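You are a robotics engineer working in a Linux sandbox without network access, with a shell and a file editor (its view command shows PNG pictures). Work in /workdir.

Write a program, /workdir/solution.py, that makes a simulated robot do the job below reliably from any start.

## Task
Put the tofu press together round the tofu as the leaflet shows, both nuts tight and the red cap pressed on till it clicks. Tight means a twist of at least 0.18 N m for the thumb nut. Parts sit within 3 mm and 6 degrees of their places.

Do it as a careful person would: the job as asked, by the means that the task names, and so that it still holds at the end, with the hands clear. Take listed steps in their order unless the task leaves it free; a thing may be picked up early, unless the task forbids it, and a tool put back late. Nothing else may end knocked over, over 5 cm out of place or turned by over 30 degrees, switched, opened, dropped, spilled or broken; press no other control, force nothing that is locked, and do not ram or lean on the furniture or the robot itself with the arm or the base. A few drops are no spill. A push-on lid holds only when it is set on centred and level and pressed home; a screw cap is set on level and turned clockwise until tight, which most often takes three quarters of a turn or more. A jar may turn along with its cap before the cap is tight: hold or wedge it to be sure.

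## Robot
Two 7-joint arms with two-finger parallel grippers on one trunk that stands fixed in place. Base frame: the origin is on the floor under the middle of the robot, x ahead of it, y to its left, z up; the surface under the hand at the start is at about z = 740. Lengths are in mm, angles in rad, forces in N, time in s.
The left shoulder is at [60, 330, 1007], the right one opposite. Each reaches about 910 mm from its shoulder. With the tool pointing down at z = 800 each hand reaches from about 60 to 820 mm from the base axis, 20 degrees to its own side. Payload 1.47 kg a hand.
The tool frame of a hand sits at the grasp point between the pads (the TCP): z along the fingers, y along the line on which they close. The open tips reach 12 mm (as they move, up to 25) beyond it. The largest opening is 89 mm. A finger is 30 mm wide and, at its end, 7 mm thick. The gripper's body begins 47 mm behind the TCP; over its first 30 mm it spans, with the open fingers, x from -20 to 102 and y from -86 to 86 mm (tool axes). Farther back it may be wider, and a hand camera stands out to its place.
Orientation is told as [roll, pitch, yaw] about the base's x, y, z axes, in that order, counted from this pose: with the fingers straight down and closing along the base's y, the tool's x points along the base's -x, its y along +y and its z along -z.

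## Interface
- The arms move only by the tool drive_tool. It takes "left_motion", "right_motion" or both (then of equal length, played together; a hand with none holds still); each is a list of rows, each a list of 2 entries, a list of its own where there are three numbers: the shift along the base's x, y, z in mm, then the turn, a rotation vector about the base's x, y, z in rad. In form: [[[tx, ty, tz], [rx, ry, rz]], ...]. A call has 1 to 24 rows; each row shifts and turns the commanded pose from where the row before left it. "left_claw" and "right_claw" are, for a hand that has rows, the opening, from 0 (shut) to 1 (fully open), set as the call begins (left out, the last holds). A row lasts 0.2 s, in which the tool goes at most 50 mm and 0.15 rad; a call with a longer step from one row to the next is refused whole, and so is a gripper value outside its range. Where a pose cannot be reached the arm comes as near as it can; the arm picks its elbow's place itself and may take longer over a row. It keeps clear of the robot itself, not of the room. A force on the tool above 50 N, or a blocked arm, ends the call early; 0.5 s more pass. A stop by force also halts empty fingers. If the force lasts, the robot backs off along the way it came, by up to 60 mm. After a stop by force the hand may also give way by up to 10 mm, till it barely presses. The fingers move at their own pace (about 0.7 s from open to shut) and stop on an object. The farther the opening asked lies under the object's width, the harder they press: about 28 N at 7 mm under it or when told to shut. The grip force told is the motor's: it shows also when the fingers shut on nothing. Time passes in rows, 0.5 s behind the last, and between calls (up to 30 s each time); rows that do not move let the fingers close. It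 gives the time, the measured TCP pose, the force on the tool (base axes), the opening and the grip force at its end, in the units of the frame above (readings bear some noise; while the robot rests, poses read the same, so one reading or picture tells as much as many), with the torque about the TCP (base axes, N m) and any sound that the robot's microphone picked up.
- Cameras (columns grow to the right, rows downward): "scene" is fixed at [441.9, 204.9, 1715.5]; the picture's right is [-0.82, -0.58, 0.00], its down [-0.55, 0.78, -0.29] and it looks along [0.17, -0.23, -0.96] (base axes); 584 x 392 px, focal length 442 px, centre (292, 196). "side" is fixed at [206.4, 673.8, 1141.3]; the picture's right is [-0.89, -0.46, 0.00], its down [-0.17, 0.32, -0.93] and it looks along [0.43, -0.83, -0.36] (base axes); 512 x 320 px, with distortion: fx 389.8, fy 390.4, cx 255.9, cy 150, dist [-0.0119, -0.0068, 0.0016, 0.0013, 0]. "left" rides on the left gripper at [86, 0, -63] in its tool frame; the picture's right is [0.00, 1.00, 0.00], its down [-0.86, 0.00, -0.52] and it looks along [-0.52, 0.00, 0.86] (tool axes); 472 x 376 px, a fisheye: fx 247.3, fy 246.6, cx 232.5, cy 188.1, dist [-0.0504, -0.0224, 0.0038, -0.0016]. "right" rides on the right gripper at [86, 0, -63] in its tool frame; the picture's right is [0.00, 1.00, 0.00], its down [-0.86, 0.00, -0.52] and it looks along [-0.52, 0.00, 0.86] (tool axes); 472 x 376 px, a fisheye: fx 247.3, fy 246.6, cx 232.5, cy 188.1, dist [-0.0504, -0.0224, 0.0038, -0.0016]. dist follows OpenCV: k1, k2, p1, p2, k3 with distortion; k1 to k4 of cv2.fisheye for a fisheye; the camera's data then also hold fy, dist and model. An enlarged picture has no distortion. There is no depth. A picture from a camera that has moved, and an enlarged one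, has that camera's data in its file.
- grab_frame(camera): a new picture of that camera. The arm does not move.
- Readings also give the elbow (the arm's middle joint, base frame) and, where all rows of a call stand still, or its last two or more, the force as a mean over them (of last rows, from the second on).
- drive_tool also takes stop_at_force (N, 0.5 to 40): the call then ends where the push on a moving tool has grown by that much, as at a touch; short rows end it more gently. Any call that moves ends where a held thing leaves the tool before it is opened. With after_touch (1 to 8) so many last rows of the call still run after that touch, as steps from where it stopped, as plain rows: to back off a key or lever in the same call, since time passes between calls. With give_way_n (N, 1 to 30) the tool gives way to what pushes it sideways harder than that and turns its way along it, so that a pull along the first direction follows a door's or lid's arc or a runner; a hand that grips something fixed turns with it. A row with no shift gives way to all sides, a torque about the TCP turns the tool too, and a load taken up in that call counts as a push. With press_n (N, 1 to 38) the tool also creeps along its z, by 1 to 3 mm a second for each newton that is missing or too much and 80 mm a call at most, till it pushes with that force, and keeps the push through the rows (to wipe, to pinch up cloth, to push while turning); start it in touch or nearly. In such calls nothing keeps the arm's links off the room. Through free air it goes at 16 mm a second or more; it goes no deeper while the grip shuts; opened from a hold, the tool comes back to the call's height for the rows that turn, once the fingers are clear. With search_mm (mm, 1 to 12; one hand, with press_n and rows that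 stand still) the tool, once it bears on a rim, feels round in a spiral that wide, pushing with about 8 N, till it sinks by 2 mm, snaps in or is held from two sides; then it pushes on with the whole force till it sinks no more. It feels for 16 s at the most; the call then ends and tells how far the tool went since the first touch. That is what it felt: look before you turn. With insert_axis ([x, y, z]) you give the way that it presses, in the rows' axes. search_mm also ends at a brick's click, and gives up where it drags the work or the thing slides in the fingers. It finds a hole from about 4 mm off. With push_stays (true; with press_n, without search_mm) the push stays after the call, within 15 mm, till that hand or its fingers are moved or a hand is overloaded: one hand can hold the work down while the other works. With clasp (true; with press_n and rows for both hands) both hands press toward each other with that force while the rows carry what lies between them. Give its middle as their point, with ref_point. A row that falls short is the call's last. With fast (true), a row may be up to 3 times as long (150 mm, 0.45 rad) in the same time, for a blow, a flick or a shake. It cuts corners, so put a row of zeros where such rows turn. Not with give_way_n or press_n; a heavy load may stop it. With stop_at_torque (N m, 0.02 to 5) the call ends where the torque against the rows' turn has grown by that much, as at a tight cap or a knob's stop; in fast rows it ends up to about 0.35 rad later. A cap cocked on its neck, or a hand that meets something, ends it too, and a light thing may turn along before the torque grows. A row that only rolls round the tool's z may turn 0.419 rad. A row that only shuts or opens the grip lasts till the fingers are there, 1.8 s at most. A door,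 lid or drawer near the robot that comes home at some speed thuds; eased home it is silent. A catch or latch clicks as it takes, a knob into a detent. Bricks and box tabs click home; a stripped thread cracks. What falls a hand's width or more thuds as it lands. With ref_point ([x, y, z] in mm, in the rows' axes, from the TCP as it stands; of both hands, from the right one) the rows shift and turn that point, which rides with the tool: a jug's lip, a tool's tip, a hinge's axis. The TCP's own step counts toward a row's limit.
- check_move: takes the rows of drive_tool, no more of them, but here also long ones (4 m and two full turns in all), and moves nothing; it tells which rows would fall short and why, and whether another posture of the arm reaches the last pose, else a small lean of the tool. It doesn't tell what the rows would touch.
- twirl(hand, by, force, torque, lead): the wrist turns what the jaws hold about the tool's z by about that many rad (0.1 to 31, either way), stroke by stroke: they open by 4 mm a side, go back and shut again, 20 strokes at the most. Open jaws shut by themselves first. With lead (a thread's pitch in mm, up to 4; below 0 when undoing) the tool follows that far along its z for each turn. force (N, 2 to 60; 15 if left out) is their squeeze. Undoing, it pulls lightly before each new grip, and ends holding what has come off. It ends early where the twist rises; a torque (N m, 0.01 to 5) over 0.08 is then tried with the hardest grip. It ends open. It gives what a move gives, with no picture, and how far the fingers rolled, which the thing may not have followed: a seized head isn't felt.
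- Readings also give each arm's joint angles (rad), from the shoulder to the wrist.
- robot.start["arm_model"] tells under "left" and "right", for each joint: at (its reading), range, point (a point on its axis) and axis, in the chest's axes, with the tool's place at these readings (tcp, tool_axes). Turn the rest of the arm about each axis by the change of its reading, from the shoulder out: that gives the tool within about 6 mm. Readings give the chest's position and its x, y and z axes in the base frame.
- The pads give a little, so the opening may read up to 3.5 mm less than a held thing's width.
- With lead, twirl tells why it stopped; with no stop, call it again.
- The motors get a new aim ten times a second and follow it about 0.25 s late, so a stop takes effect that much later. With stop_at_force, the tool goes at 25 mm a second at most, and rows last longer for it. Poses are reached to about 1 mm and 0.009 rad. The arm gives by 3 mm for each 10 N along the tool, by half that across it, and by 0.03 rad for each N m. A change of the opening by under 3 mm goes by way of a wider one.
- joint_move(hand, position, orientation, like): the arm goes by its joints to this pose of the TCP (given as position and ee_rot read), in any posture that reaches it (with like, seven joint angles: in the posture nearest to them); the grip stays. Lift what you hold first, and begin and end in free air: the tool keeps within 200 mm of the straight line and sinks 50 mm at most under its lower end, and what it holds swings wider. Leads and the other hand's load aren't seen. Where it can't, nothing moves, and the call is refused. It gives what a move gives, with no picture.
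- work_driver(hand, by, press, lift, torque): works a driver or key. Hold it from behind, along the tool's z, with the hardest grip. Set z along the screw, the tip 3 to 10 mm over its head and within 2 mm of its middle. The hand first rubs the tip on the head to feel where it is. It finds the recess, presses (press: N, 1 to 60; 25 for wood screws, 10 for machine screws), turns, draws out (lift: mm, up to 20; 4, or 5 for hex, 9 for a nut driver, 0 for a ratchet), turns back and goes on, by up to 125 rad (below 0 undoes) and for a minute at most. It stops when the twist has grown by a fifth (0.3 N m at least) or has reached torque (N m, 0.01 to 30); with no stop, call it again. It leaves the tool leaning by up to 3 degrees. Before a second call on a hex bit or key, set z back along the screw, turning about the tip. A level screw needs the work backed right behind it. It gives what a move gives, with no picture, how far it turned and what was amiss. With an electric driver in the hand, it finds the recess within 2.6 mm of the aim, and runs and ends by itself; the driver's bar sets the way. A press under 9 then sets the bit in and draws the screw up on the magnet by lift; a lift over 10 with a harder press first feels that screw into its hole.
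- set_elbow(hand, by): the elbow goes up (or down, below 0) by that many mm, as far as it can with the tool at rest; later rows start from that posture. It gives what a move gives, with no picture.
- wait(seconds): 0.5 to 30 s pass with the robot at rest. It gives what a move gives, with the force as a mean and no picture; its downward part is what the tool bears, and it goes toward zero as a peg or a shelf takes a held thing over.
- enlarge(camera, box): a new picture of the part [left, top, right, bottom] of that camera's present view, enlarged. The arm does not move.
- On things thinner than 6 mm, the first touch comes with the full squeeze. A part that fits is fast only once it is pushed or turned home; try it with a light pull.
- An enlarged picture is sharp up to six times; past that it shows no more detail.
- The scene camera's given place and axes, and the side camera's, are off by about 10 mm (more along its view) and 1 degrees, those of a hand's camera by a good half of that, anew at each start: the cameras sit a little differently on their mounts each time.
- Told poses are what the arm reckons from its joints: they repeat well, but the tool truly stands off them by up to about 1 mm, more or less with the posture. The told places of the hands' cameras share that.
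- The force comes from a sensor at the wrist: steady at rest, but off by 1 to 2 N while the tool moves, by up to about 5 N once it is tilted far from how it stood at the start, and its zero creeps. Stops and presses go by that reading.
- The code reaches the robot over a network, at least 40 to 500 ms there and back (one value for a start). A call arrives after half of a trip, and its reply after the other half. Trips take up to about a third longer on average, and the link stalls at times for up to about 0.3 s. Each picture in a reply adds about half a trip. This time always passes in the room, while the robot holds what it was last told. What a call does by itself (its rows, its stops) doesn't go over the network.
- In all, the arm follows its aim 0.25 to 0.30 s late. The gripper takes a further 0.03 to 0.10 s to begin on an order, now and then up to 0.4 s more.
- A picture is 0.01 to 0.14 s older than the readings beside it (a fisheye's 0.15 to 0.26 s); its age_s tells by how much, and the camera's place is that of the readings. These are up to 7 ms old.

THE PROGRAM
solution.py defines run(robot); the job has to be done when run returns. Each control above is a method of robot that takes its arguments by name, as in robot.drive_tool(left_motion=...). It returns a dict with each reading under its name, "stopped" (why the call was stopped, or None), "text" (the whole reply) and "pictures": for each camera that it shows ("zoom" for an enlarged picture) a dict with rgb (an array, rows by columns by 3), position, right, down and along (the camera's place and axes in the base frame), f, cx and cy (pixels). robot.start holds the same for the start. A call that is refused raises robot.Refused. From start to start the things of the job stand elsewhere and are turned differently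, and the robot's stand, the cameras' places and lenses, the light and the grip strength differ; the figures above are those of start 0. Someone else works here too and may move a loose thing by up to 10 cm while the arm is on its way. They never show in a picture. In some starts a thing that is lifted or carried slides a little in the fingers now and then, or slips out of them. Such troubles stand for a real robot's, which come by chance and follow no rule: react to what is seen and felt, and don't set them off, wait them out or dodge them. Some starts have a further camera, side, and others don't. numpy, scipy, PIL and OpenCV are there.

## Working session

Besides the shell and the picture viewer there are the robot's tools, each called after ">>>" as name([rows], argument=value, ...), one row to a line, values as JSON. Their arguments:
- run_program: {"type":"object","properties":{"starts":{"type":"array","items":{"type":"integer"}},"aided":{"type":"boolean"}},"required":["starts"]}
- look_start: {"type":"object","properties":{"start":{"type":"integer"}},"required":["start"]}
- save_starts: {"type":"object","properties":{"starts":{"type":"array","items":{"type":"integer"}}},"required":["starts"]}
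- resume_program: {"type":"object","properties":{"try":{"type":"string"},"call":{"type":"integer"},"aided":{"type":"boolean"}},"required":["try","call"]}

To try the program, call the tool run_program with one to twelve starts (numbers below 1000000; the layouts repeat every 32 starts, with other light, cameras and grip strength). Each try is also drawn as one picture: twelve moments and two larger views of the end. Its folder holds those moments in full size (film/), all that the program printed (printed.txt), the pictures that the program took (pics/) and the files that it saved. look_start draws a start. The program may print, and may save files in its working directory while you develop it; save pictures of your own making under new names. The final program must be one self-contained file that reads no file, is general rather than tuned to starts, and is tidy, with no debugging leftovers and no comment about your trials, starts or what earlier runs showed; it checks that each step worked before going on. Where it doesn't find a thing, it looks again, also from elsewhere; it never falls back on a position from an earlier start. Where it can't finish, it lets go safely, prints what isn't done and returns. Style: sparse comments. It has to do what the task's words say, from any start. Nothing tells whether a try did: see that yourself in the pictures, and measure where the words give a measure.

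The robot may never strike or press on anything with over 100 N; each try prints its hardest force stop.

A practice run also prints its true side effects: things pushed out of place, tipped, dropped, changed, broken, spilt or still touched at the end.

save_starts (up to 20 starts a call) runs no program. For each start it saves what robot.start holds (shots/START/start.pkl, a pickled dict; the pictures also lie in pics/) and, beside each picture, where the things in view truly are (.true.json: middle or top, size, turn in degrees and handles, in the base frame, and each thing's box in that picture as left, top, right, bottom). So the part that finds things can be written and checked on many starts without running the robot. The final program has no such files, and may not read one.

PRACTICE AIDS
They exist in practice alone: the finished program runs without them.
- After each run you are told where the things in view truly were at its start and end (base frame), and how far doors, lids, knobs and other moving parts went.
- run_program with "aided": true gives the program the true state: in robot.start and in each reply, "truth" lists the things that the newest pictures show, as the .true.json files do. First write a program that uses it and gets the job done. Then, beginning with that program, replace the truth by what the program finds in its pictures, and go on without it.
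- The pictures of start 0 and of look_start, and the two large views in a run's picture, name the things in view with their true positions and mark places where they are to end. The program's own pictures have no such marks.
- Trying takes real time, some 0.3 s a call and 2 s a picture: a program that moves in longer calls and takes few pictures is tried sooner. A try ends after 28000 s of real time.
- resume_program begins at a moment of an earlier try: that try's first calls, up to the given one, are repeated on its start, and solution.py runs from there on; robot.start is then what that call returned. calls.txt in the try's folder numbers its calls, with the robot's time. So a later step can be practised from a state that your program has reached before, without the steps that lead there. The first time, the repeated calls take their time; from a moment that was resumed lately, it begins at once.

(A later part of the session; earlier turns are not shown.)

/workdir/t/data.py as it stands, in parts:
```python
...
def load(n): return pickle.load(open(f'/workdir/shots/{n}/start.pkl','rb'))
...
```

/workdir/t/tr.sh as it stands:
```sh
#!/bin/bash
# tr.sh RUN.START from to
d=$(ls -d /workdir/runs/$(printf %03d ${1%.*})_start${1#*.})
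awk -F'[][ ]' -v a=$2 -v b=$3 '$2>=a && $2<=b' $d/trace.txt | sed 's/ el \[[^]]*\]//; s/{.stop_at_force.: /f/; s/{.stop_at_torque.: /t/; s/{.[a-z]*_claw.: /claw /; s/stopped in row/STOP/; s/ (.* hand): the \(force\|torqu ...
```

View /workdir/start0/pics/000_scene.png

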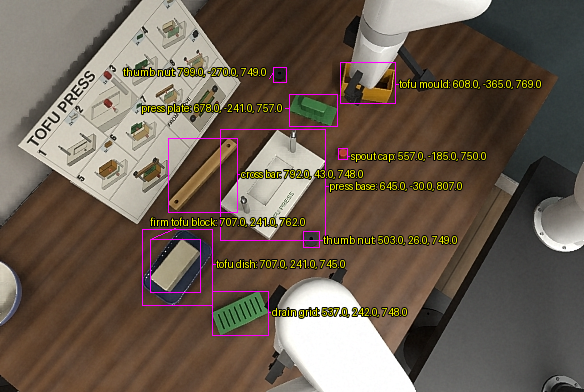

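View /workdir/runs/016_start3/film.png

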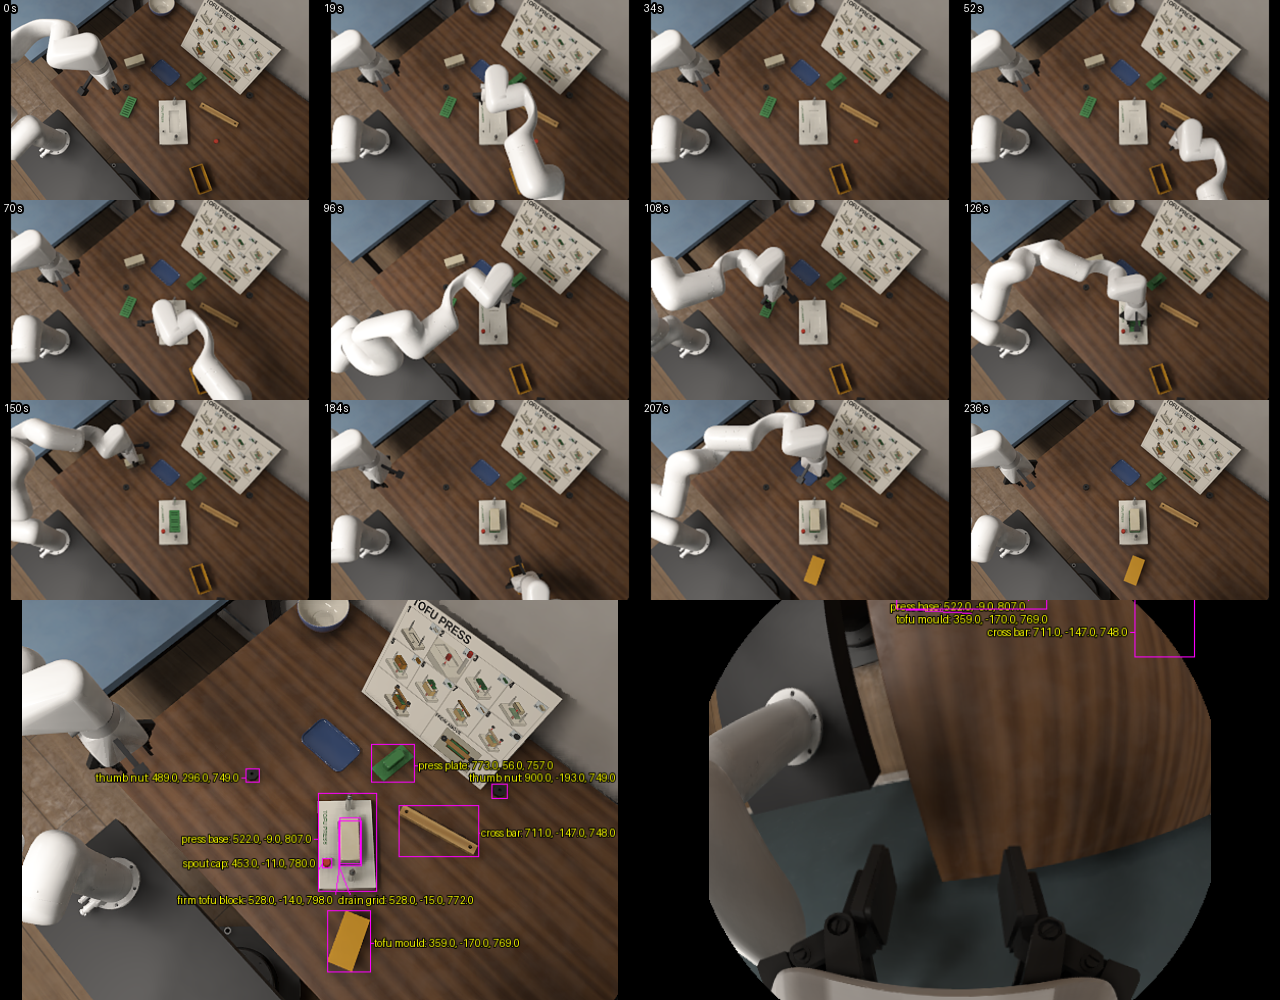

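View /workdir/runs/016_start4/film.png

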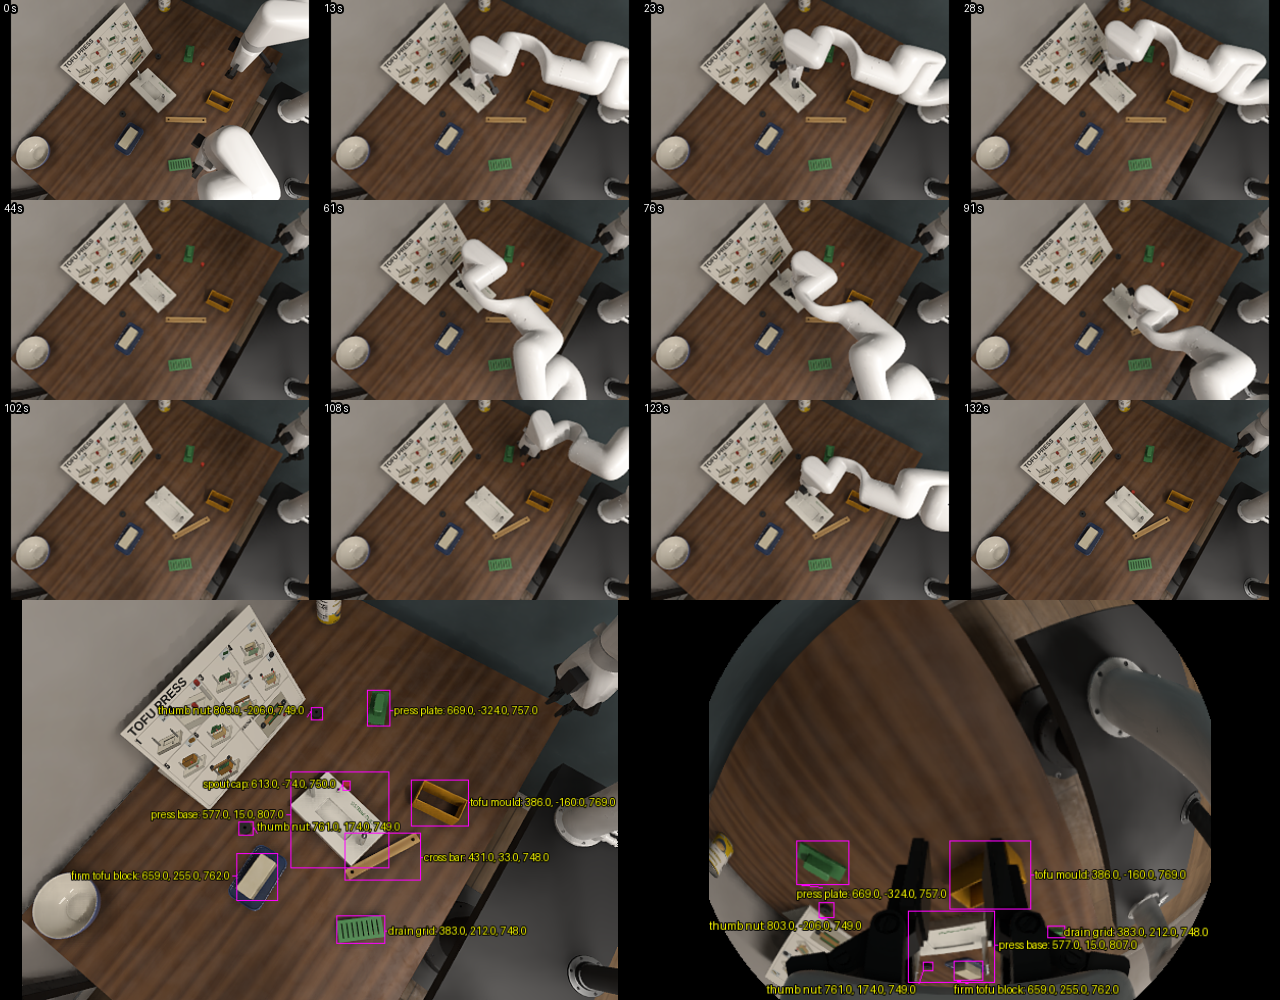

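```bash
cd /workdir; t/tr.sh 16.0 0 110 | head -230
```

```text
[0 0s] -- clear_hands real 0
[1 3s]   . l 12 [-121.6  209.6  -46.7]  [299.6, 399.8, 1006.9] F [0.5, -0.6, 0.2] M 0.01 w 88.9 0.0 j7 -1.649 
[2 6s]   . r 12 [-272.5 -163.8   11.3]  [299.8, -400.4, 1006.0] F [0.3, 0.2, 0.2] M -0.01 w 88.9 0.0 j7 -1.468 
[2 6s] -- search base real 6
[4 6s]    fit base 0.60 [659.6 -30.3 738.6] 90.0 [0.3 0.5] d [ 0.6 -1.8 -1.4] err [14.9  0.3 -0.9] -180.0 tilt 0
[4 6s]    fit base 0.88 [659.5 -30.1 739.4] -89.8 [-0.7 -0.2] d [-0.   0.2  0.8] err [13.7 -0.3 -0.1] 0.2 tilt 0
[4 6s] -- calibrate right real 10
[5 13s]   . r 20 [321.8 383.6 -66. ]  [623.2, -16.3, 940.8] F [-0.2, 0.3, 0.3] M -0.01 w 88.9 0.1 j7 -1.972 
[6 13s]    fit base 0.63 [649.3 -33.  751.2] 90.1 [-0.4 -0.3] d [-2.9  2.3 11.2] err [ 3.8 -3.4 11.7] -179.9 tilt 0
[6 13s]    fit base 0.97 [649.2 -33.  751.3] -89.8 [-0.4 -0.4] d [-0.  -0.   0.1] err [ 3.7 -3.5 11.8] 0.2 tilt 0
[7 18s]   . r 13 [22.5 23.1 -0.8]  [645.6, 7.1, 939.4] F [-0.1, -0.1, 0.0] M -0.01 w 88.9 0.0 j7 -0.925 
[8 18s]    fit base 0.57 [644.3 -37.6 751.4] 90.2 [1.2 0. ] d [-3.2  1.1 11.4] err [ 0.8 -7.6 11.9] -179.8 tilt 0
[8 18s]    fit base 0.95 [644.5 -35.4 751.3] -89.8 [-0.3  0.1] d [ 0.2  2.2 -0.1] err [-0.8 -5.3 11.8] 0.2 tilt 0
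[9 22s]   . r 13 [ 28.5 -25.8   0.6]  [674.3, -19.2, 940.3] F [-0.2, -0.1, -0.1] M 0.0 w 88.9 0.1 j7 0.106 
[10 22s]    fit base 0.94 [640.  -32.3 751.2] -89.8 [0.1 0.6] d [ 7.3 -0.6 11.2] err [-4.9 -1.7 11.7] 0.2 tilt 0
[11 26s]   . r 13 [ -2.1 -36.8  -0.3]  [672.5, -55.9, 940.2] F [-0.3, 0.2, 0.3] M -0.01 w 88.9 0.1 j7 1.173 
[12 26s]    fit base 0.76 [635.7 -27.5 743.8] -89.8 [0.8 0.3] d [ 1.5 -2.3  3.8] err [-8.4  2.8  4.3] 0.2 tilt 0
[12 26s]    fit base 0.95 [641.3 -26.8 751.3] -89.9 [0.5 0.2] d [5.5 0.8 7.5] err [-3.2  3.5 11.8] 0.1 tilt 0
[13 31s]   . r 13 [-39.5 -10.   -0.2]  [632.7, -66.4, 939.9] F [0.1, 0.1, 0.3] M -0.01 w 88.9 0.0 j7 2.285 
[14 31s]    fit base 0.60 [646.9 -24.  750.7] 90.2 [0.3 0.3] d [-1.1 -0.4 10.7] err [ 2.3  6.3 11.2] -179.8 tilt 0
[14 31s]    fit base 0.85 [646.8 -25.9 751.5] -89.8 [ 0.5 -0.2] d [-0.1 -1.8  0.8] err [ 2.4  3.9 12. ] 0.2 tilt 0
[15 37s]   . r 18 [-332.7 -333.6   67. ]  [299.3, -399.3, 1006.9] F [0.1, 0.1, 0.4] M 0.0 w 88.9 0.2 j7 2.119 
[17 37s]    fit base 0.90 [659.5 -30.1 739.5] -89.8 [-0.6 -0.2] d [-0.8  1.9 -0.5] err [13.7 -0.3  0. ] 0.2 tilt 0
[19 37s]    fit cap 0.96 [ 557.7 -187.   737.9] -7.0 [-0. -0.] d [-0.3 -0.1 -2.1] err [ 0.7 -2.  -2.1] -2.7 tilt 0
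[20 37s]    fit grid 1.00 [535.3 241.3 741.6] 60.0 [-0.1 -0.5] d [-0.1 -0.1  1.6] err [-1.7 -0.7  1.6] 0.0 tilt 0
[21 37s]    fit tofu 1.00 [705.4 241.1 746.8] 89.2 [ 0.2 -0. ] d [-3.5 -0.2  2.8] err [-1.6  0.1  2.8] 0.2 tilt 0
[22 37s]    fit mould 0.94 [ 608.9 -365.7  740.8] 25.5 [-0.5  0.1] d [-1.3  1.5  0.8] err [ 0.7 -0.6  0.8] 0.5 tilt 0
[23 37s]    fit plate 0.95 [ 680.6 -245.3  734.6] 13.2 [ 0. -0.] d [ 1.4 -3.1 -5.4] err [ 2.6 -4.3 -5.4] 0.2 tilt 0
[24 37s]    fit bar 1.00 [791.9  42.6 740.8] 85.9 [-0.3  0.2] d [0.2 0.3 0.8] err [-0.2 -0.3  0.8] -0.1 tilt 0
[25 37s]    fit nut 0.95 [502.1  25.8 742.9] 16.3 [ 0. -0.] d [-0.6  0.7  2.9] err [-0.9 -0.2  2.9] 0.8 tilt 0
[26 37s]    fit nut 1.00 [ 798.8 -268.5  744.6] 21.8 [-0. -0.] d [-3.5  2.9  4.6] err [-0.2  1.5  4.6] 0.3 tilt 0
[26 37s] == mount cap real 59
[26 37s] -- take cap real 59
[27 37s] chose right tilt 0 cost 0.00 
[28 49s]   . r 17 [ 258.2  213.1 -159.9]  [558.2, -185.6, 847.3] F [-0.1, 0.2, 0.0] M -0.02 w 88.9 0.1 j7 1.62 
[29 50s]   . r 1 [0. 0. 0.] claw 38.0} [558.2, -185.7, 847.4] F [-0.3, -0.4, 0.3] M -0.02 w 38.2 0.0 j7 1.62 
[30 50s]    fit cap 0.99 [ 557.1 -185.1  740. ] -6.4 [-0. -0.] d [-0.4  1.1 -0. ] err [ 0.1 -0.1 -0. ] -2.2 tilt 0
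[30 50s]    fit base 0.89 [645.5 -28.1 740. ] -89.9 [-0. -0.] d [ 0.7  2.5 -0. ] err [0.5 1.9 0.5] 0.1 tilt 0
[30 50s]    fit plate 0.98 [ 680.9 -240.9  740. ] 13.3 [-0.  0.] d [ 1.6  1.9 -0. ] err [ 2.9  0.1 -0. ] 0.3 tilt 0
[31 50s] chose right tilt 0 cost 0.00 
[32 55s]   . r 4 [ -1.1   0.6 -53.4]  [557.3, -185.3, 793.5] F [-0.2, 0.2, 0.5] M -0.01 w 38.2 0.0 j7 1.621 
[33 56s]   . r 2 [-0.1  0.1 -1.8]  [557.1, -185.1, 791.4] F [-0.3, -0.2, 0.3] M -0.01 w 38.2 0.1 j7 1.613 
[34 56s]    fit cap 1.00 [ 557.2 -185.3  739.9] -2.5 [-0. -0.] d [ 0.1 -0.2 -0.1] err [ 0.2 -0.3 -0.1] 1.7 tilt 0
[35 59s]   . r 8 [  0.1  -0.2 -21.5] f4} [557.1, -185.1, 770.3] F [0.1, 0.1, 0.2] M -0.01 w 38.2 0.1 j7 1.618 
[36 61s]   . r 1 [0. 0. 0.] claw 13.0} [557.0, -185.1, 770.3] F [0.0, 0.1, 0.0] M 0.0 w 19.5 22.1 j7 1.618 
[37 62s]   . r 4 [ 0.  0. 25.]  [556.8, -185.4, 795.0] F [0.0, 0.1, -0.3] M -0.01 w 19.5 21.7 j7 1.611 
[38 62s]    moved spout cap [ 557. -185.  775.] -174.0 0
[38 62s]    fit cap 1.00 [ 556.9 -185.6  764.7] -6.4 [ 0. -0.] d [-0.   0.   0.1] err [-0.1 -0.6 -0.3] -1.2 tilt 0
[38 62s] -- insert right real 87
[39 65s]   . r 9 [ 40.6 107.3  38.3]  [597.3, -77.7, 833.4] F [0.1, -0.1, 0.1] M -0.02 w 19.5 21.3 j7 1.674 
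[40 65s]    moved spout cap [597. -77. 813.] -168.0 0
[40 65s]    fit cap 1.00 [597.5 -78.  803.2] 0.1 [-0.2  0. ] d [-0.1 -0.   0.1] err [ 0.4 -0.9  0.2] -0.6 tilt 0
[40 65s]    fit base 0.95 [644.9 -30.3 739.9] -89.7 [0. 0.] d [-0.7 -2.2 -0.1] err [-0.1 -0.2  0.4] 0.3 tilt 0
[41 67s]   . r 3 [ -0.4  -2.7 -17.3]  [597.5, -80.8, 816.3] F [-0.2, 0.1, 0.1] M 0.0 w 19.5 21.6 j7 1.672 
[42 68s]   . r 2 [-0.3  0.2 -2.1]  [597.2, -80.4, 814.4] F [-0.1, 0.3, -0.1] M -0.02 w 19.5 21.9 j7 1.672 
[43 72s]   . r 12 [  0.    0.  -17.3] f3} [597.5, -80.2, 801.5] F [0.0, 0.2, 0.7] M -0.01 w 19.5 21.8 j7 1.676 STOP 12
[44 74s]   . r 19 [  0.   0. -18.] f16} [597.2, -80.0, 800.1] F [-0.7, -0.5, 0.1] M 0.03 w 19.5 22.2 j7 1.674 STOP 11: snap
[45 76s]   . r 1 [0. 0. 0.] claw 31.5} [597.3, -80.0, 800.2] F [-0.2, 0.0, 0.2] M -0.01 w 32.0 0.0 j7 1.674 
[46 77s]   . r 5 [ 0.  0. 65.]  [597.3, -80.3, 865.3] F [0.0, -0.2, 0.0] M -0.02 w 32.0 0.0 j7 1.66 
[46 77s] -- verify right cap real 111
[47 77s]    moved spout cap [597. -80. 780.] -168.0 0
[47 77s]    fit base 0.93 [645.1 -30.1 739.8] -89.8 [0. 0.] d [ 0.2  0.1 -0.1] err [ 0.1 -0.1  0.3] 0.2 tilt 0
[47 77s]    fit cap 1.00 [597.2 -80.4 769.9] -88.9 [0. 0.] d [ 0.   0.1 -0. ] err [ 0.3 -0.4 -0.1] 0.3 tilt 0
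[48 77s] == mount grid real 115
[48 77s] -- take grid real 115
[49 84s]   . r 19 [-297.3 -319.7  141.6]  [300.1, -399.2, 1006.9] F [0.1, 0.1, 0.1] M -0.02 w 32.0 0.2 j7 1.77 
[49 84s] -- calibrate left real 120
[50 89s]   . l 21 [ 306.9 -439.6  -67.1]  [606.7, -39.7, 939.7] F [0.2, 0.0, 0.3] M 0.01 w 88.9 0.0 j7 -2.442 
[51 89s]    fit base 0.62 [648.5 -21.8 739.9] 89.6 [ 0.2 -0.3] d [ 1.6 -1.6 -0.1] err [3.7 7.8 0.4] 179.6 tilt 0
[51 89s]    fit base 0.89 [648.5 -21.8 739.9] -90.4 [ 0.  -0.4] d [-0.  -0.1 -0. ] err [3.5 7.7 0.4] -0.4 tilt 0
[52 94s]   . l 13 [ 25.4 -14.9   0.3]  [631.6, -55.8, 939.7] F [0.2, -0.8, 0.3] M 0.01 w 88.9 0.0 j7 -1.29 
[53 94s]    fit base 0.55 [639.1 -22.6 739.7] 89.6 [0.3 0.2] d [-0.7  0.4 -0.3] err [-5.5  7.5  0.2] 179.6 tilt 0
[53 94s]    fit base 0.87 [639.  -22.9 739.8] -90.4 [0.8 0. ] d [-0.1 -0.3  0.1] err [-5.   7.1  0.3] -0.4 tilt 0
[54 100s]   . l 13 [17.7 24.7  0.3]  [650.5, -31.1, 941.0] F [0.5, -0.2, -0.5] M 0.01 w 88.9 0.0 j7 -0.197 
[55 100s]    fit base 0.94 [637.1 -32.5 739.8] -90.4 [0.3 0.4] d [ 1.1  0.4 -0.2] err [-7.5 -2.1  0.3] -0.4 tilt 0
[56 104s]   . l 13 [10.3 25.3 -1. ]  [659.6, -5.9, 939.6] F [0.1, -0.6, 0.3] M 0.01 w 88.9 0.0 j7 0.834 
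[57 104s]    fit base 0.96 [644.2 -38.  739.7] -90.4 [-0.3  0.3] d [ 1.   1.3 -0.3] err [-1.2 -7.6  0.2] -0.4 tilt 0
[58 107s]   . l 13 [-20.4   7.6   0.4]  [639.4, 1.6, 940.1] F [0.3, -0.3, -0.1] M 0.01 w 88.9 0.1 j7 1.895 
[59 107s]    fit base 0.56 [652.2 -33.5 740. ] 89.6 [-0.1 -0.1] d [-2.4  2.9 -0. ] err [ 7.1 -3.7  0.5] 179.6 tilt 0
[59 107s]    fit base 0.86 [652.2 -33.5 740. ] -90.4 [-0.3 -0.1] d [ 0.  0. -0.] err [ 6.8 -3.7  0.5] -0.4 tilt 0
[60 107s] chose left tilt 20 cost 0.50 
[61 115s]   . l 24 [-84.9 185.8 -15.1]  [553.4, 187.4, 924.1] F [0.8, -0.7, 0.2] M -0.02 w 88.9 0.0 j7 -1.419 
[62 118s]   . l 11 [-22.2  48.5 -80.1]  [531.7, 236.8, 844.2] F [0.8, -0.6, 0.1] M -0.03 w 88.9 0.1 j7 -2.416 
[63 119s]   . l 1 [0. 0. 0.] claw 67.0} [531.7, 236.9, 844.2] F [0.8, -0.9, -0.3] M -0.04 w 66.7 0.1 j7 -2.416 
[64 119s]    fit grid 0.94 [536.8 241.9 740. ] 59.4 [0. 0.] d [ 1.4  0.5 -0. ] err [-0.2 -0.1 -0. ] -0.6 tilt 0
[65 119s] chose left tilt 20 cost 0.50 
[66 122s]   . l 4 [  1.9  -0.5 -52.3]  [533.9, 236.3, 792.6] F [0.8, -0.8, 0.2] M -0.03 w 66.7 0.0 j7 -2.501 
[67 123s]   . l 2 [-0.1  0.1 -2.4]  [533.8, 236.0, 790.3] F [0.9, -0.7, 0.3] M -0.03 w 66.7 0.0 j7 -2.51 
[68 123s]    fit grid 0.99 [536.8 241.9 739.8] 59.5 [0. 0.] d [-0.   0.  -0.2] err [-0.2 -0.1 -0.2] -0.5 tilt 0
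[69 126s]   . l 6 [ -3.1  -4.4 -16.1] f4} [531.0, 231.6, 773.7] F [0.8, -1.1, -0.1] M -0.04 w 66.7 0.0 j7 -2.525 
[70 128s]   . l 1 [0. 0. 0.] claw 42.0} [531.0, 231.7, 773.9] F [0.8, -1.1, 0.1] M -0.04 w 49.5 27.4 j7 -2.525 
[71 129s]   . l 4 [ 0.  0. 25.]  [530.5, 231.6, 798.6] F [0.7, -0.7, -1.1] M -0.03 w 49.5 27.3 j7 -2.496 
[72 129s]    moved drain grid [537. 242. 773.] 60.0 0
[72 129s]    fit grid 1.00 [536.8 242.  764.3] 59.4 [-0.1 -0.2] d [ 0.2  0.3 -0.2] err [-0.2 -0.1 -0.7] -0.6 tilt 0
[72 129s] -- insert left real 177
[73 134s]   . l 17 [ 122.3 -273.1   28.7]  [652.6, -40.8, 826.9] F [1.0, -0.5, -0.8] M -0.03 w 49.5 27.4 j7 -1.525 
[74 134s]    moved drain grid [653. -29. 801.] 90.0 0
[74 134s]    fit grid 0.99 [653. -29. 793.] 89.8 [-0.   0.4] d [ 0.2 -0.2  0.4] err [-0.   0.1 -0. ] -0.2 tilt 0
[74 134s]    fit base 0.92 [645.3 -29.6 740. ] -90.4 [-0. -0.] d [ 0.2 -0.2 -0. ] err [0.2 0.4 0.5] -0.4 tilt 0
[75 136s]   . l 3 [  0.3  -0.9 -13.1]  [653.0, -42.0, 814.0] F [1.0, -0.6, -0.9] M -0.03 w 49.5 27.5 j7 -1.525 
[76 137s]   . l 2 [-0.1  0.1 -2.1]  [653.1, -41.8, 811.9] F [0.8, -0.3, -0.8] M -0.01 w 49.5 27.6 j7 -1.527 
[77 138s]   . l 2 [-0.1  0.  -2. ]  [653.5, -42.0, 810.6] F [0.7, -0.6, -0.5] M -0.01 w 49.5 27.7 j7 -1.534 
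[78 140s]   . l 2 [-0.2  0.1 -2.2]  [653.5, -41.7, 807.7] F [1.2, -0.6, -0.2] M -0.04 w 49.5 27.2 j7 -1.536 
[79 142s]   . l 9 [  0.    0.  -12.9] f3} [653.1, -41.9, 801.4] F [1.4, -0.4, 0.3] M -0.05 w 49.5 27.6 j7 -1.539 STOP 6
[80 143s]   . l 3 [ 0.   0.  25.4]  [652.8, -41.7, 827.7] F [1.4, -0.6, -0.5] M -0.04 w 49.5 27.6 j7 -1.522 
[81 143s]    fit grid 0.99 [653.4 -29.7 793.1] 89.4 [-0.2  0.2] d [ 0.   0.1 -0.7] err [ 0.4  0.3 -0.9] -0.6 tilt 0
[81 143s]    fit base 0.93 [645.3 -29.6 739.6] -90.4 [-0. -0.] d [ 0.1  0.  -0.4] err [0.3 0.4 0.1] -0.4 tilt 0
[82 145s]   . l 3 [  0.1  -0.  -13.6]  [653.3, -41.7, 813.2] F [0.8, -0.2, -1.3] M -0.01 w 49.5 27.5 j7 -1.524 
[83 146s]   . l 2 [-0.2 -0.  -1.5]  [653.2, -41.6, 812.3] F [0.8, -0.3, -0.8] M -0.01 w 49.5 27.1 j7 -1.525 
[84 147s]   . l 2 [-0.1 -0.  -2.1]  [653.0, -41.6, 810.1] F [0.7, -0.4, -0.6] M -0.01 w 49.5 27.6 j7 -1.527 
[85 148s]   . l 2 [-0. -0. -2.]  [653.1, -41.8, 807.4] F [0.8, -0.7, -0.8] M -0.01 w 49.5 27.7 j7 -1.522 
[86 151s]   . l 9 [  0.    0.  -12.3] f3} [653.2, -42.0, 798.0] F [1.2, -1.0, 0.3] M -0.03 w 49.5 27.4 j7 -1.534 STOP 9
[87 153s]   . l 1 [0. 0. 0.] claw 61.5} [653.2, -42.0, 798.0] F [0.8, -0.9, 0.2] M -0.02 w 61.6 0.0 j7 -1.534 
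[88 154s]   . l 5 [ 0.  0. 65.]  [652.6, -41.8, 863.0] F [0.7, -0.8, 0.3] M -0.02 w 61.6 0.1 j7 -1.468 
[88 154s] -- verify left grid real 215
[89 154s]    moved drain grid [653. -30. 772.] 90.0 0
[89 154s]    fit base 0.92 [645.3 -29.4 739.6] -90.4 [-0.  -0.1] d [-0.   0.1  0.1] err [0.3 0.5 0.1] -0.4 tilt 0
[89 154s]    fit grid 0.94 [653.2 -30.  763.6] -90.1 [-0. -0.] d [-0.1 -0.5 -0.1] err [ 0.2  0.  -0.4] -0.1 tilt 0
[90 154s] == mount tofu real 218
[90 154s] -- take tofu real 218
[91 154s] chose left tilt 10 cost 0.17 
[92 160s]   . l 15 [ 53.6 288.8   4.7]  [706.5, 247.2, 867.3] F [0.9, -0.6, 0.6] M -0.01 w 61.6 0.1 j7 -1.827 
[93 160s]    fit tofu 1.00 [707.2 241.4 744.1] 88.5 [ 0. -0.] d [1.  0.2 0.1] err [0.2 0.4 0.1] -0.5 tilt 0
[93 160s]    fit bar 0.97 [790.3  42.1 740. ] 85.1 [-0.  0.] d [-1.8 -0.4 -0. ] err [-1.7 -0.9 -0. ] -0.9 tilt 0
[94 160s] chose left tilt 10 cost 0.17 
[95 163s]   . l 4 [  0.8   0.  -52.4]  [707.9, 247.1, 815.5] F [0.4, -1.1, -0.1] M 0.01 w 61.6 0.0 j7 -1.868 
[96 164s]   . l 2 [-0.3  0.1 -2.3]  [707.1, 246.7, 813.1] F [0.6, -0.6, 0.5] M 0.0 w 61.6 0.0 j7 -1.869 
[97 164s]    fit tofu 1.00 [707.1 241.  744.3] 88.5 [ 0. -0.] d [-0.  -0.3  0.1] err [0.1 0.  0.3] -0.5 tilt 0
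[98 168s]   . l 12 [  0.   -5.7 -33.1] f4} [707.7, 241.3, 779.4] F [0.2, -0.1, -0.4] M 0.01 w 61.6 0.0 j7 -1.878 
[99 169s]   . l 1 [0. 0. 0.] claw 43.4} [707.5, 241.2, 779.4] F [-0.1, 0.0, 0.0] M 0.02 w 44.9 2.9 j7 -1.876 
[100 170s]   . l 1 [0. 0. 0.] claw 43.0} [707.6, 241.2, 779.4] F [-0.1, 0.0, -0.1] M 0.01 w 44.9 3.3 j7 -1.876 
[101 171s]   . l 1 [0. 0. 0.] claw 42.7} [707.4, 241.1, 779.5] F [0.3, -0.3, 0.4] M 0.03 w 44.1 6.8 j7 -1.878 
[102 173s]   . l 4 [ 0.  0. 25.]  [706.6, 241.4, 804.3] F [0.4, -0.3, -2.0] M 0.01 w 44.1 6.7 j7 -1.873 
[103 173s]    moved firm tofu block [707. 241. 787.] -91.0 0
[103 173s]    fit tofu 1.00 [706.9 241.8 768.2] 88.3 [-0.2 -0.6] d [ 0.1  0.4 -0.8] err [-0.1  0.6 -0.8] -0.7 tilt 0
[103 173s] -- insert left real 243
[104 177s]   . l 16 [ -53.6 -271.    34.4]  [653.5, -29.4, 838.7] F [0.4, -0.2, -1.9] M 0.01 w 44.1 6.7 j7 -1.365 
[105 177s]    moved firm tofu block [654. -30. 821.] -90.0 0
[105 177s]    fit tofu 0.91 [653.8 -29.3 802.5] 89.2 [ 0.2 -0.4] d [ 0.2 -0.  -0.1] err [-0.1  0.6 -0.5] -0.8 tilt 0
[105 177s]    fit base 0.90 [645.1 -29.6 739.8] -90.4 [-0.  -0.1] d [-0.2 -0.2  0.2] err [0.1 0.3 0.3] -0.4 tilt 0
[106 180s]   . l 3 [ -0.8  -0.1 -16.7]  [652.9, -29.8, 821.5] F [0.4, -0.7, -1.6] M 0.0 w 44.1 6.8 j7 -1.388 
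[107 181s]   . l 2 [-0.1  0.1 -1.8]  [652.8, -29.7, 820.1] F [1.1, -0.3, -1.3] M 0.0 w 44.1 7.1 j7 -1.389 
[108 183s]   . l 5 [ 0.   0.  -7.1] f3} [653.0, -30.3, 815.6] F [1.0, -0.5, 0.1] M 0.0 w 44.1 7.0 j7 -1.388 STOP 5
[109 184s]   . l 1 [0. 0. 0.] claw 56.1} [653.0, -30.3, 815.5] F [0.8, -0.8, 0.0] M 0.0 w 56.2 0.0 j7 -1.388 
[110 186s]   . l 5 [ 0.  0. 65.]  [652.4, -30.0, 881.0] F [0.6, -0.1, -0.1] M -0.01 w 56.2 0.0 j7 -1.337 
[110 186s] -- verify left tofu real 263
```

```bash
cd /workdir; grep -n -B6 -A8 "SETBACK the right hand was" runs/016_start3/trace.txt runs/016_start4/trace.txt | cut -d: -f2- | sed 's/^runs[^[]*//' | cut -c1-260; for s in runs/016_start{0,3,6,7} runs/015_start5; do echo $s; awk '/== mount tofu/{f=1} /verify/{if(f)exit} f' $s/trace.txt | grep -E "claw|stop_at" | sed 's/ el \[[^]]*\]//' | cut -c1-170; done; grep -v look runs/016_start2/trace.txt | tail -22 | cut -c1-250
```

```text
[117 186s]   . r 4 [ 0.  0. 25.]  [415.2, -278.3, 821.2] F [-0.1, 0.1, -1.0] M 0.0 w 58.0 15.5 j7 -0.15 el [  92. -606. 1114.] 
[118 186s] look right v044
[118 186s]    moved tofu mould [ 415. -278.  794.] -118.0 0
[118 186s]    fit mould 0.99 [ 414.7 -279.   764.3] 62.1 [-0.   0.1] d [-0.2  0.1 -0.1] err [-0.3 -0.9 -0.7] 0.1 tilt 0
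[118 186s] -- insert right real 268
 the held thin heard: thud
208:[119 189s] !! SETBACK the right hand was stopped: stopped in row 10 (right hand): the held thing left the tool
[119 189s] -- clear_hands real 271
[120 191s]   . r 4 [ 0.  0. 30.]  [493.4, -94.5, 986.8] F [0.0, -0.4, -0.2] M 0.01 w 52.0 0.0 j7 0.236 el [ 232. -480. 1198.] 
[120 191s] !! SETBACK the mould is not in the fingers
[120 191s] -- clear_hands real 272
[121 194s]   . r 14 [-193.5 -305.6   20.1]  [299.6, -401.3, 1006.9] F [-0.3, 0.0, -0.5] M 0.02 w 52.0 0.0 j7 1.065 el [ -70. -567. 1131.] 
[121 194s] -- search mould real 276
[122 194s] look scene v045
[122 194s]    moved tofu mould [ 359. -170.  769.] -157.0 90
--
[60 119s]   . r 4 [ 0.  0. 25.]  [569.3, -306.0, 794.8] F [0.2, 0.0, 0.0] M -0.01 w 19.9 27.8 j7 1.134 el [ 210. -170. 1208.] 
[61 119s] look right v027
[61 119s]    moved spout cap [ 569. -306.  775.] 116.0 0
[61 119s]    fit cap 0.67 [ 569.4 -305.5  765.4] -4.6 [-0.  -0.1] d [-0.   0.   0.4] err [0.4 0.4 0.4] 3.1 tilt 0
[61 119s] -- insert right real 152
 the held thin
109:[62 123s] !! SETBACK the right hand was stopped: stopped in row 12 (right hand): the held thing left the tool
[62 123s] -- clear_hands real 156
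[63 125s]   . r 4 [ 0.  0. 30.]  [616.9, -41.1, 861.3] F [0.3, 0.2, 0.3] M 0.0 w 13.1 0.1 j7 1.834 el [ 203. -122. 1165.] 
[63 125s] !! SETBACK the cap is not in the fingers
[63 125s] -- clear_hands real 158
 25.1} [616.8, -41.1, 861.3] F [0.4, 0.0, 0.4] M 0.0 w 25.3 0.0 j7 1.834 el [ 203. -122. 1165.] 
[65 131s]   . r 20 [-316.8 -359.   145.7]  [299.3, -399.5, 1007.3] F [0.3, -0.1, 0.3] M 0.0 w 25.3 0.1 j7 1.403 el [ -40. -144. 1216.] 
[65 131s] -- search cap real 163
[66 131s] look scene v028
runs/016_start0
[98 168s]   . l 12 [  0.   -5.7 -33.1] {'stop_at_force': 4} [707.7, 241.3, 779.4] F [0.2, -0.1, -0.4] M 0.01 w 61.6 0.0 j7 -1.878 
[99 169s]   . l 1 [0. 0. 0.] {'left_claw': 43.4} [707.5, 241.2, 779.4] F [-0.1, 0.0, 0.0] M 0.02 w 44.9 2.9 j7 -1.876 
[100 170s]   . l 1 [0. 0. 0.] {'left_claw': 43.0} [707.6, 241.2, 779.4] F [-0.1, 0.0, -0.1] M 0.01 w 44.9 3.3 j7 -1.876 
[101 171s]   . l 1 [0. 0. 0.] {'left_claw': 42.7} [707.4, 241.1, 779.5] F [0.3, -0.3, 0.4] M 0.03 w 44.1 6.8 j7 -1.878 
[108 183s]   . l 5 [ 0.   0.  -7.1] {'stop_at_force': 3} [653.0, -30.3, 815.6] F [1.0, -0.5, 0.1] M 0.0 w 44.1 7.0 j7 -1.388 stopped in row 5 (left hand): the force on th
[109 184s]   . l 1 [0. 0. 0.] {'left_claw': 56.1} [653.0, -30.3, 815.5] F [0.8, -0.8, 0.0] M 0.0 w 56.2 0.0 j7 -1.388 
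runs/016_start3
[91 149s]   . l 12 [  4.1  -2.6 -32.9] {'stop_at_force': 4} [623.0, 371.7, 776.7] F [0.3, -0.3, 0.4] M 0.02 w 61.6 0.0 j7 -0.276 
[92 150s]   . l 1 [0. 0. 0.] {'left_claw': 43.4} [623.0, 371.7, 776.9] F [-0.9, -0.3, 2.3] M -0.03 w 44.4 2.1 j7 -0.278 
[93 151s]   . l 1 [0. 0. 0.] {'left_claw': 43.0} [623.0, 371.6, 776.8] F [-0.1, -0.1, 2.8] M -0.02 w 44.8 3.0 j7 -0.278 
[94 152s]   . l 1 [0. 0. 0.] {'left_claw': 42.7} [622.9, 371.6, 776.9] F [-0.1, 0.0, 1.0] M -0.01 w 44.4 5.9 j7 -0.278 
[101 163s]   . l 5 [ 0.   0.  -6.7] {'stop_at_force': 3} [527.5, -14.1, 817.2] F [0.0, 0.0, -0.9] M -0.01 w 44.4 5.9 j7 -1.358 stopped in row 5 (left hand): the force on 
[102 164s]   . l 1 [0. 0. 0.] {'left_claw': 56.4} [527.6, -14.3, 817.3] F [-0.2, -0.1, 0.2] M 0.01 w 56.0 0.1 j7 -1.358 
runs/016_start6
[87 170s]   . l 1 [0. 0. 0.] {'left_claw': 63.0} [714.4, 403.9, 864.2] F [0.0, 0.2, 0.0] M -0.01 w 62.6 0.0 j7 -1.957 
[101 191s]   . l 12 [  0.1   5.5 -33.4] {'stop_at_force': 4} [765.4, 417.0, 775.2] F [0.2, 0.7, 0.1] M 0.0 w 62.6 0.1 j7 1.222 
[102 193s]   . l 1 [0. 0. 0.] {'left_claw': 43.4} [765.4, 417.1, 775.6] F [0.1, 0.6, 0.3] M -0.02 w 44.3 4.0 j7 1.22 
[109 206s]   . l 5 [ 0.   0.  -6.9] {'stop_at_force': 3} [541.6, -166.4, 815.4] F [0.3, -0.5, 0.1] M -0.01 w 44.3 4.4 j7 -0.023 stopped in row 5 (left hand): the force on
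[110 208s]   . l 1 [0. 0. 0.] {'left_claw': 56.3} [541.0, -166.8, 815.0] F [0.1, 0.3, 0.4] M -0.01 w 56.5 0.0 j7 -0.019 
runs/016_start7
[91 152s]   . l 12 [  2.3  -4.7 -32.9] {'stop_at_force': 4} [726.4, 420.6, 776.5] F [-0.1, -0.5, 0.1] M 0.01 w 61.6 0.0 j7 -1.66 
[92 153s]   . l 1 [0. 0. 0.] {'left_claw': 43.4} [726.5, 420.5, 776.8] F [0.2, -0.4, 0.4] M 0.01 w 44.8 3.0 j7 -1.66 
[93 154s]   . l 1 [0. 0. 0.] {'left_claw': 43.0} [726.5, 420.5, 776.8] F [0.2, -0.4, 0.4] M 0.02 w 44.8 3.1 j7 -1.66 
[94 155s]   . l 1 [0. 0. 0.] {'left_claw': 42.7} [726.5, 420.5, 776.9] F [0.2, -0.5, 0.5] M 0.03 w 44.4 6.8 j7 -1.658 
[101 166s]   . l 5 [ 0.  0. -7.] {'stop_at_force': 3} [501.9, 10.4, 816.7] F [0.2, -0.5, -1.6] M 0.0 w 44.1 6.9 j7 -0.346 stopped in row 5 (left hand): the force on th
[102 168s]   . l 1 [0. 0. 0.] {'left_claw': 56.1} [502.1, 10.2, 816.9] F [0.0, -0.5, 0.1] M 0.0 w 56.0 0.1 j7 -0.344 
runs/015_start5
[83 146s]   . l 1 [0. 0. 0.] {'left_claw': 63.0} [602.8, 376.9, 864.0] F [-0.5, -0.3, 0.5] M 0.01 w 63.7 0.1 j7 -2.206 
[88 152s]   . l 12 [ -2.1  -5.6 -32.5] {'stop_at_force': 4} [602.8, 372.0, 776.1] F [-0.8, -0.3, 0.7] M 0.01 w 63.7 0.0 j7 -2.262 
[89 153s]   . l 1 [0. 0. 0.] {'left_claw': 43.4} [602.9, 371.8, 776.4] F [-0.2, -0.5, 1.0] M 0.0 w 44.8 2.8 j7 -2.26 
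[95 164s]   . l 6 [ 0.   0.  -7.5] {'stop_at_force': 3} [683.0, -25.1, 816.5] F [-0.5, -0.3, 1.2] M 0.02 w 44.8 3.0 j7 -1.07 stopped in row 6 (left hand): the force on th
[96 165s]   . l 1 [0. 0. 0.] {'left_claw': 56.8} [682.5, -24.5, 816.5] F [-0.5, -0.3, 0.7] M 0.02 w 56.4 0.0 j7 -1.072 
[15 33s]    fit base 0.93 [680.8  97.8 738.7] -91.1 [ 0.5 -0.2] d [-2.3  0.3 -1.3] err [-3.7  1.6 -0.8] -1.1 tilt 0
[15 33s]    fit base 0.93 [680.8  97.8 738.7] -91.1 [ 0.5 -0.2] d [-0. -0. -0.] err [-3.6  1.6 -0.8] -1.1 tilt 0
[16 36s]   . l 13 [ -4.9 -33.6   0.6]  [706.1, 98.0, 939.6] F [0.1, -0.1, -0.1] M 0.0 w 88.8 0.1 j7 0.618 el [ 342.  298. 1096.]  left hand out of reach, approached as far as the arm can: row 8 (row 8: joint 1 at its end (1 is at the shoulder); short
[17 37s]   . l 5 [  0.3 -11.5   0.4]  [706.1, 95.6, 939.1] F [0.0, 0.3, -0.1] M 0.0 w 88.8 0.0 j7 0.517 el [ 342.  297. 1096.]  left hand out of reach, approached as far as the arm can: row 2 (row 2: joint 1 at its end (1 is at the shoulder); short b
[17 37s] !! SETBACK the left hand falls short of its aim
[17 37s] -- search base real 46
[18 42s]   . l 19 [-406.1  304.4   67.9]  [298.9, 400.2, 1006.7] F [0.2, 0.0, 0.1] M 0.0 w 88.8 0.1 j7 1.511 el [ -23.  606. 1081.] 
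[19 42s] -- calibrate left real 51
[20 47s]   . l 19 [ 389.5 -245.1  -66.7]  [688.6, 155.7, 940.0] F [0.0, 0.2, 0.3] M 0.0 w 88.8 0.1 j7 2.609 el [ 320.  367. 1147.] 
[21 47s]    fit base 0.58 [693.   92.2 736.7] 88.4 [1.3 1. ] d [ 4.  -4.  -3.3] err [ 9.6 -2.6 -2.9] 178.4 tilt 0
[21 47s]    fit base 0.65 [681.6  93.1 737.8] -91.8 [1.8 1.5] d [-11.4   0.8   1.1] err [-1.2 -1.2 -1.8] -1.8 tilt 0
[21 47s]    fit base 0.30 [702.3 119.5 739.7] -97.3 [-0.5 -0.8] d [-0.5  1.6 -0.3] err [16.7 22.6  0.2] -7.3 tilt 0
[21 47s]    fit base 0.39 [710.3 117.7 738.9] 81.4 [-1.1 -1.5] d [ 8.  -1.8 -0.8] err [24.  19.9 -0.6] 171.4 tilt 0
[22 53s]   . l 13 [36.6 -7.9  0. ]  [725.4, 147.4, 940.2] F [-0.1, 0.1, 0.3] M 0.0 w 88.8 0.1 j7 1.335 el [ 339.  304. 1107.] 
[23 53s]    fit base 0.93 [680.   98.  738.3] -91.0 [ 0.7 -0.1] d [-0.3  3.3 -1.7] err [-4.2  1.9 -1.2] -1.0 tilt 0
[23 53s]    fit base 0.92 [679.9  98.  738.2] -91.0 [0.8 0. ] d [-0.1  0.  -0.1] err [-4.1  2.  -1.3] -1.0 tilt 0
[24 56s]   . l 13 [-19.8 -60.8  -0.2]  [712.0, 111.2, 939.4] F [-0.1, -0.1, 0.3] M 0.0 w 88.8 0.1 j7 0.717 el [ 343.  300. 1096.]  left hand out of reach, approached as far as the arm can: row 7 (row 7: joint 1 at its end (1 is at the shoulder); shor
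[25 57s]   . l 6 [ -6.4 -24.6   0.6]  [708.7, 103.0, 939.6] F [0.1, -0.3, -0.3] M 0.0 w 88.8 0.1 j7 0.585 el [ 342.  298. 1096.]  left hand out of reach, approached as far as the arm can: row 2 (row 2: joint 1 at its end (1 is at the shoulder); short
[25 57s] !! SETBACK the left hand falls short of its aim
[25 57s] -- clear_hands real 70
[26 62s]   . l 19 [-408.7  297.    67.4]  [300.9, 400.5, 1006.8] F [-0.1, -0.2, 0.0] M 0.0 w 88.8 0.0 j7 1.614 el [ -10.  612. 1073.] 
[26 62s] -- clear_hands real 74
```

```bash
cd /workdir; cat t/grip.py | head -30; python3 - <<'E'
import pickle
d=pickle.load(open('shots/0/start.pkl','rb'))
print(d['arm_model']['left']['range'], d['arm_model']['right']['range'])
print(d['arm_model']['left']['at'])
print(d.keys())
import json,glob
print(json.load(open(glob.glob('shots/0/pics/*scene.true.json')[0]))['things'][:2])
E
cat t/arm0.py | head -50
```

```text
import sys;sys.path.insert(0,'t')
from meas import *
R0=np.diag([-1.,1,-1,1])
def tool(l,h):
    s=l['state'];return frame(s[h+'_position'],Rotation.from_euler('xyz',s[h+'_ee_rot']).as_rotvec())@R0
for h in('left','right'):
    M=[inv(tool(l,h))@V(l).T for l in L5 if l['cam']==h]
    print(h,np.mean([m[:3,3] for m in M],0),np.std([m[:3,3] for m in M],0),np.mean([m[:3,2] for m in M],0).tolist(),np.mean([m[:3,0] for m in M],0).tolist())
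def tip(w): return 12-42.04+55*math.cos(math.asin((w/2-9)/55))
def boxes(w):
    t=tip(w);B=[(-26,26,-52,52,-85,-47),(-38,38,-52,52,-150,-85),(-58,-30,-20,20,-130,-85),(74,110,-17,17,-96,-57),(30,80,-7,7,-130,-85)]
    for s in(-1,1):
        for x,y0,y1,z0,z1 in((16,0,7,t-15,t),(16,0,12,t-40,t-15),(16,0,24,t-62,t-40),(8,0,42,t-100,t-62)):
            B.append((-x,x,*sorted((s*(w/2+y0),s*(w/2+y1))),z0,z1))
    return B
cal=pickle.load(open('t/cal1.pkl','rb'))
ims=[]
for i in(1,3,4,5):
    l=L4[i];v=V(l);T=tool(l,'left');w=l['state']['left_width']
    im=(255*(v.rgb/255.)**.6).astype(np.uint8);k=3;im=cv2.resize(im,None,fx=k,fy=k,interpolation=cv2.INTER_CUBIC)
    C=v.T@frame(cal['left'][:3],cal['left'][3:]/1000) if i>3 else v.T
    for b in boxes(w)[(5 if i>3 else 0):]:
        P=np.array([[x,y,z] for x in b[:2] for y in b[2:4] for z in b[4:]],float);q=apply(inv(C)@T,P)
        if i>3:
            p=l['pic'];u=cv2.fisheye.projectPoints(q[None],np.zeros(3),np.zeros(3),np.array([[p['f'],0,p['cx']],[0,p['fy'],p['cy']],[0,0,1]]),np.array(p['dist']))[0][0]
        else: u=v.proj(q)+OFF if 'OFF' in dir() else v.proj(q)
        if i==1 and 'OFF' not in dir(): OFF=np.array([252.7-v.proj(apply(inv(C)@T,[[0,0,0]]))[0,0],float(sys.argv[1])]);u=u+OFF
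        for a in range(8):
            for c in(1,2,4):
                if not a&c: cv2.line(im,tuple((u[a]*k).astype(int).tolist()),tuple((u[a|c]*k).astype(int).tolist()),(0,255,255),1)
[[-3.05433, 3.05433], [-2.02458, 2.05949], [-3.05433, 3.05433], [-0.05236, 3.15905], [-3.05433, 3.05433], [-1.65806, 3.10669], [-3.05433, 3.05433]] [[-3.05433, 3.05433], [-2.02458, 2.05949], [-3.05433, 3.05433], [-0.05236, 3.15905], [-3.05433, 3.05433], [-1.65806, 3.10669], [-3.05433, 3.05433]]
[1.18264, -0.41312, -0.66986, 2.09876, -0.25656, 1.38056, -2.53649]
dict_keys(['stopped', 'text', 'time_s', 'left_position', 'left_ee_rot', 'left_wrist_force', 'left_moment', 'left_width', 'left_grasp_force', 'left_joint angles', 'left_elbow', 'right_position', 'right_ee_rot', 'right_wrist_force', 'right_moment', 'right_width', 'right_grasp_force', 'right_joint angles', 'right_elbow', 'chest position', 'chest axes', 'pictures', 'arm_model'])
[{'name': 'press base', 'centre': [645.0, -30.0, 807.0], 'size': [220.0, 135.0, 135.0], 'yaw': -90.0, 'tilt': 0, 'foot_top_z': [740.0, 875.0], 'box': [220, 129, 325, 240]}, {'name': 'drain grid', 'centre': [537.0, 242.0, 748.0], 'size': [108.0, 49.0, 16.0], 'yaw': 60.0, 'tilt': 0, 'foot_top_z': [740.0, 756.0], 'box': [212, 291, 268, 335]}]
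DOWN=np.diag([-1.,1,-1,1]);STILL=[[0,0,0],[0,0,0]];WIDE=88.9
def tip(w): return 55*math.cos(math.asin((w/2-9)/55))-30
def split(T):
    z=T[:3,2];swing=unit(np.cross(-UP,z))*math.acos(np.clip(-z[2],-1,1))
    return swing,yaw_of(frame(rotvec=-swing)@T@DOWN)
def join(p,swing,yaw): return frame(p,swing)@flat(0,0,0,yaw)@DOWN
LOG=[]
class Arm:
    def __init__(s,robot,name):
        s.robot=robot;s.name=name;s.side=1 if name=='left' else -1;s.read(robot.start);s.aim=s.pose.copy();s.lens=None
    def read(s,r):
        n=s.name;s.reply=r
        s.pose=frame(r[n+'_position'],Rotation.from_euler('xyz',r[n+'_ee_rot']).as_rotvec())@DOWN
        s.force=np.array(r[n+'_wrist_force']);s.moment=np.array(r[n+'_moment']);s.width=r[n+'_width'];s.squeeze=r[n+'_grasp_force'];s.joints=r[n+'_joint angles']
    def tell(s,tag):
        r=s.reply
        extra=[l for l in r['text'].split('\n') if not l.startswith(('left_','right_','chest','time_s','left joints','right joints'))]
        print(f"{r['time_s']:.0f}",tag,s.pose[:3,3],'F',s.force,'M',s.moment,'w',s.width,s.squeeze,*[e[:150].replace('the force on the tool changed by as much as was asked; the commanded pose now lies on the row','FORCE')[:400 if 'FORCE' not in e else 40] if e.startswith('stopped') else e for e in extra])
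    def drive(s,rows,width=None,tag='',**o):
        if width is not None:o[s.name+'_claw']=float(np.clip(width/WIDE,0,1))
        rows=[[[float(v) for v in a] for a in r] for r in rows]
        r=s.robot.drive_tool(**{s.name+'_motion':rows},**o);s.read(r)
        for d,w in rows:
            s.aim[:3,:3]=frame(rotvec=w)[:3,:3]@s.aim[:3,:3];s.aim[:3,3]+=d
        if r['stopped'] or 'press_n' in o or 'give_way_n' in o: s.aim=s.pose.copy()
        if tag or r['stopped']:s.tell(tag)
        return r
    def go(s,T,step=45,rest=0,tag='',**o):
        s0,y0=split(s.aim);s1,y1=split(T);p0=s.aim[:3,3].copy();p1=T[:3,3]
        az=lambda p:math.atan2(p[1]-330*s.side,p[0]-60)
        c=az(p0)+s.side*(s.joints[6]+PI);y0=c+wrap(y0-c);c=az(p1)+s.side*(PI-.1);y1=c+wrap(y1-c)
        n=max(1,math.ceil(norm(p1-p0)/step),math.ceil((abs(y1-y0)+norm(s1-s0))/.145))
        P=[join(p0+(p1-p0)*t,s0+(s1-s0)*t,y0+(y1-y0)*t) for t in np.linspace(0,1,n+1)]
        rows=[[b[:3,3]-a[:3,3],turn_of(b@inv(a))] for a,b in zip(P,P[1:])]+[STILL]*rest
        for i in range(0,len(rows),24):
            r=s.drive(rows[i:i+24],**o)
            if r['stopped']:break
        if tag or norm(s.pose[:3,3]-p1)>2:s.tell(tag+f' err {s.pose[:3,3]-p1}')
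        return r
    def trim(s,T):
        for i in range(6):
            e=T[:3,3]-s.pose[:3,3]
            if norm(e[:2])<.4:break
            s.drive([[e*.7,turn_of(T@inv(s.pose))*.7],STILL,STILL])
        print('trim',i,e)
    def grip(s,w,tag='grip'): return s.drive([STILL],w,tag)
    def shot(s,tag,box=(96,80,376,340)):
        r=s.robot.enlarge(camera=s.name,box=list(box))
        LOG.append(dict(cam=s.name,pic=r['pictures']['zoom'],tag=tag,state={k:v for k,v in s.reply.items() if k not in('pictures','arm_model')},truth=r.get('truth')))
        pickle.dump(LOG,open('log.pkl','wb'))
```

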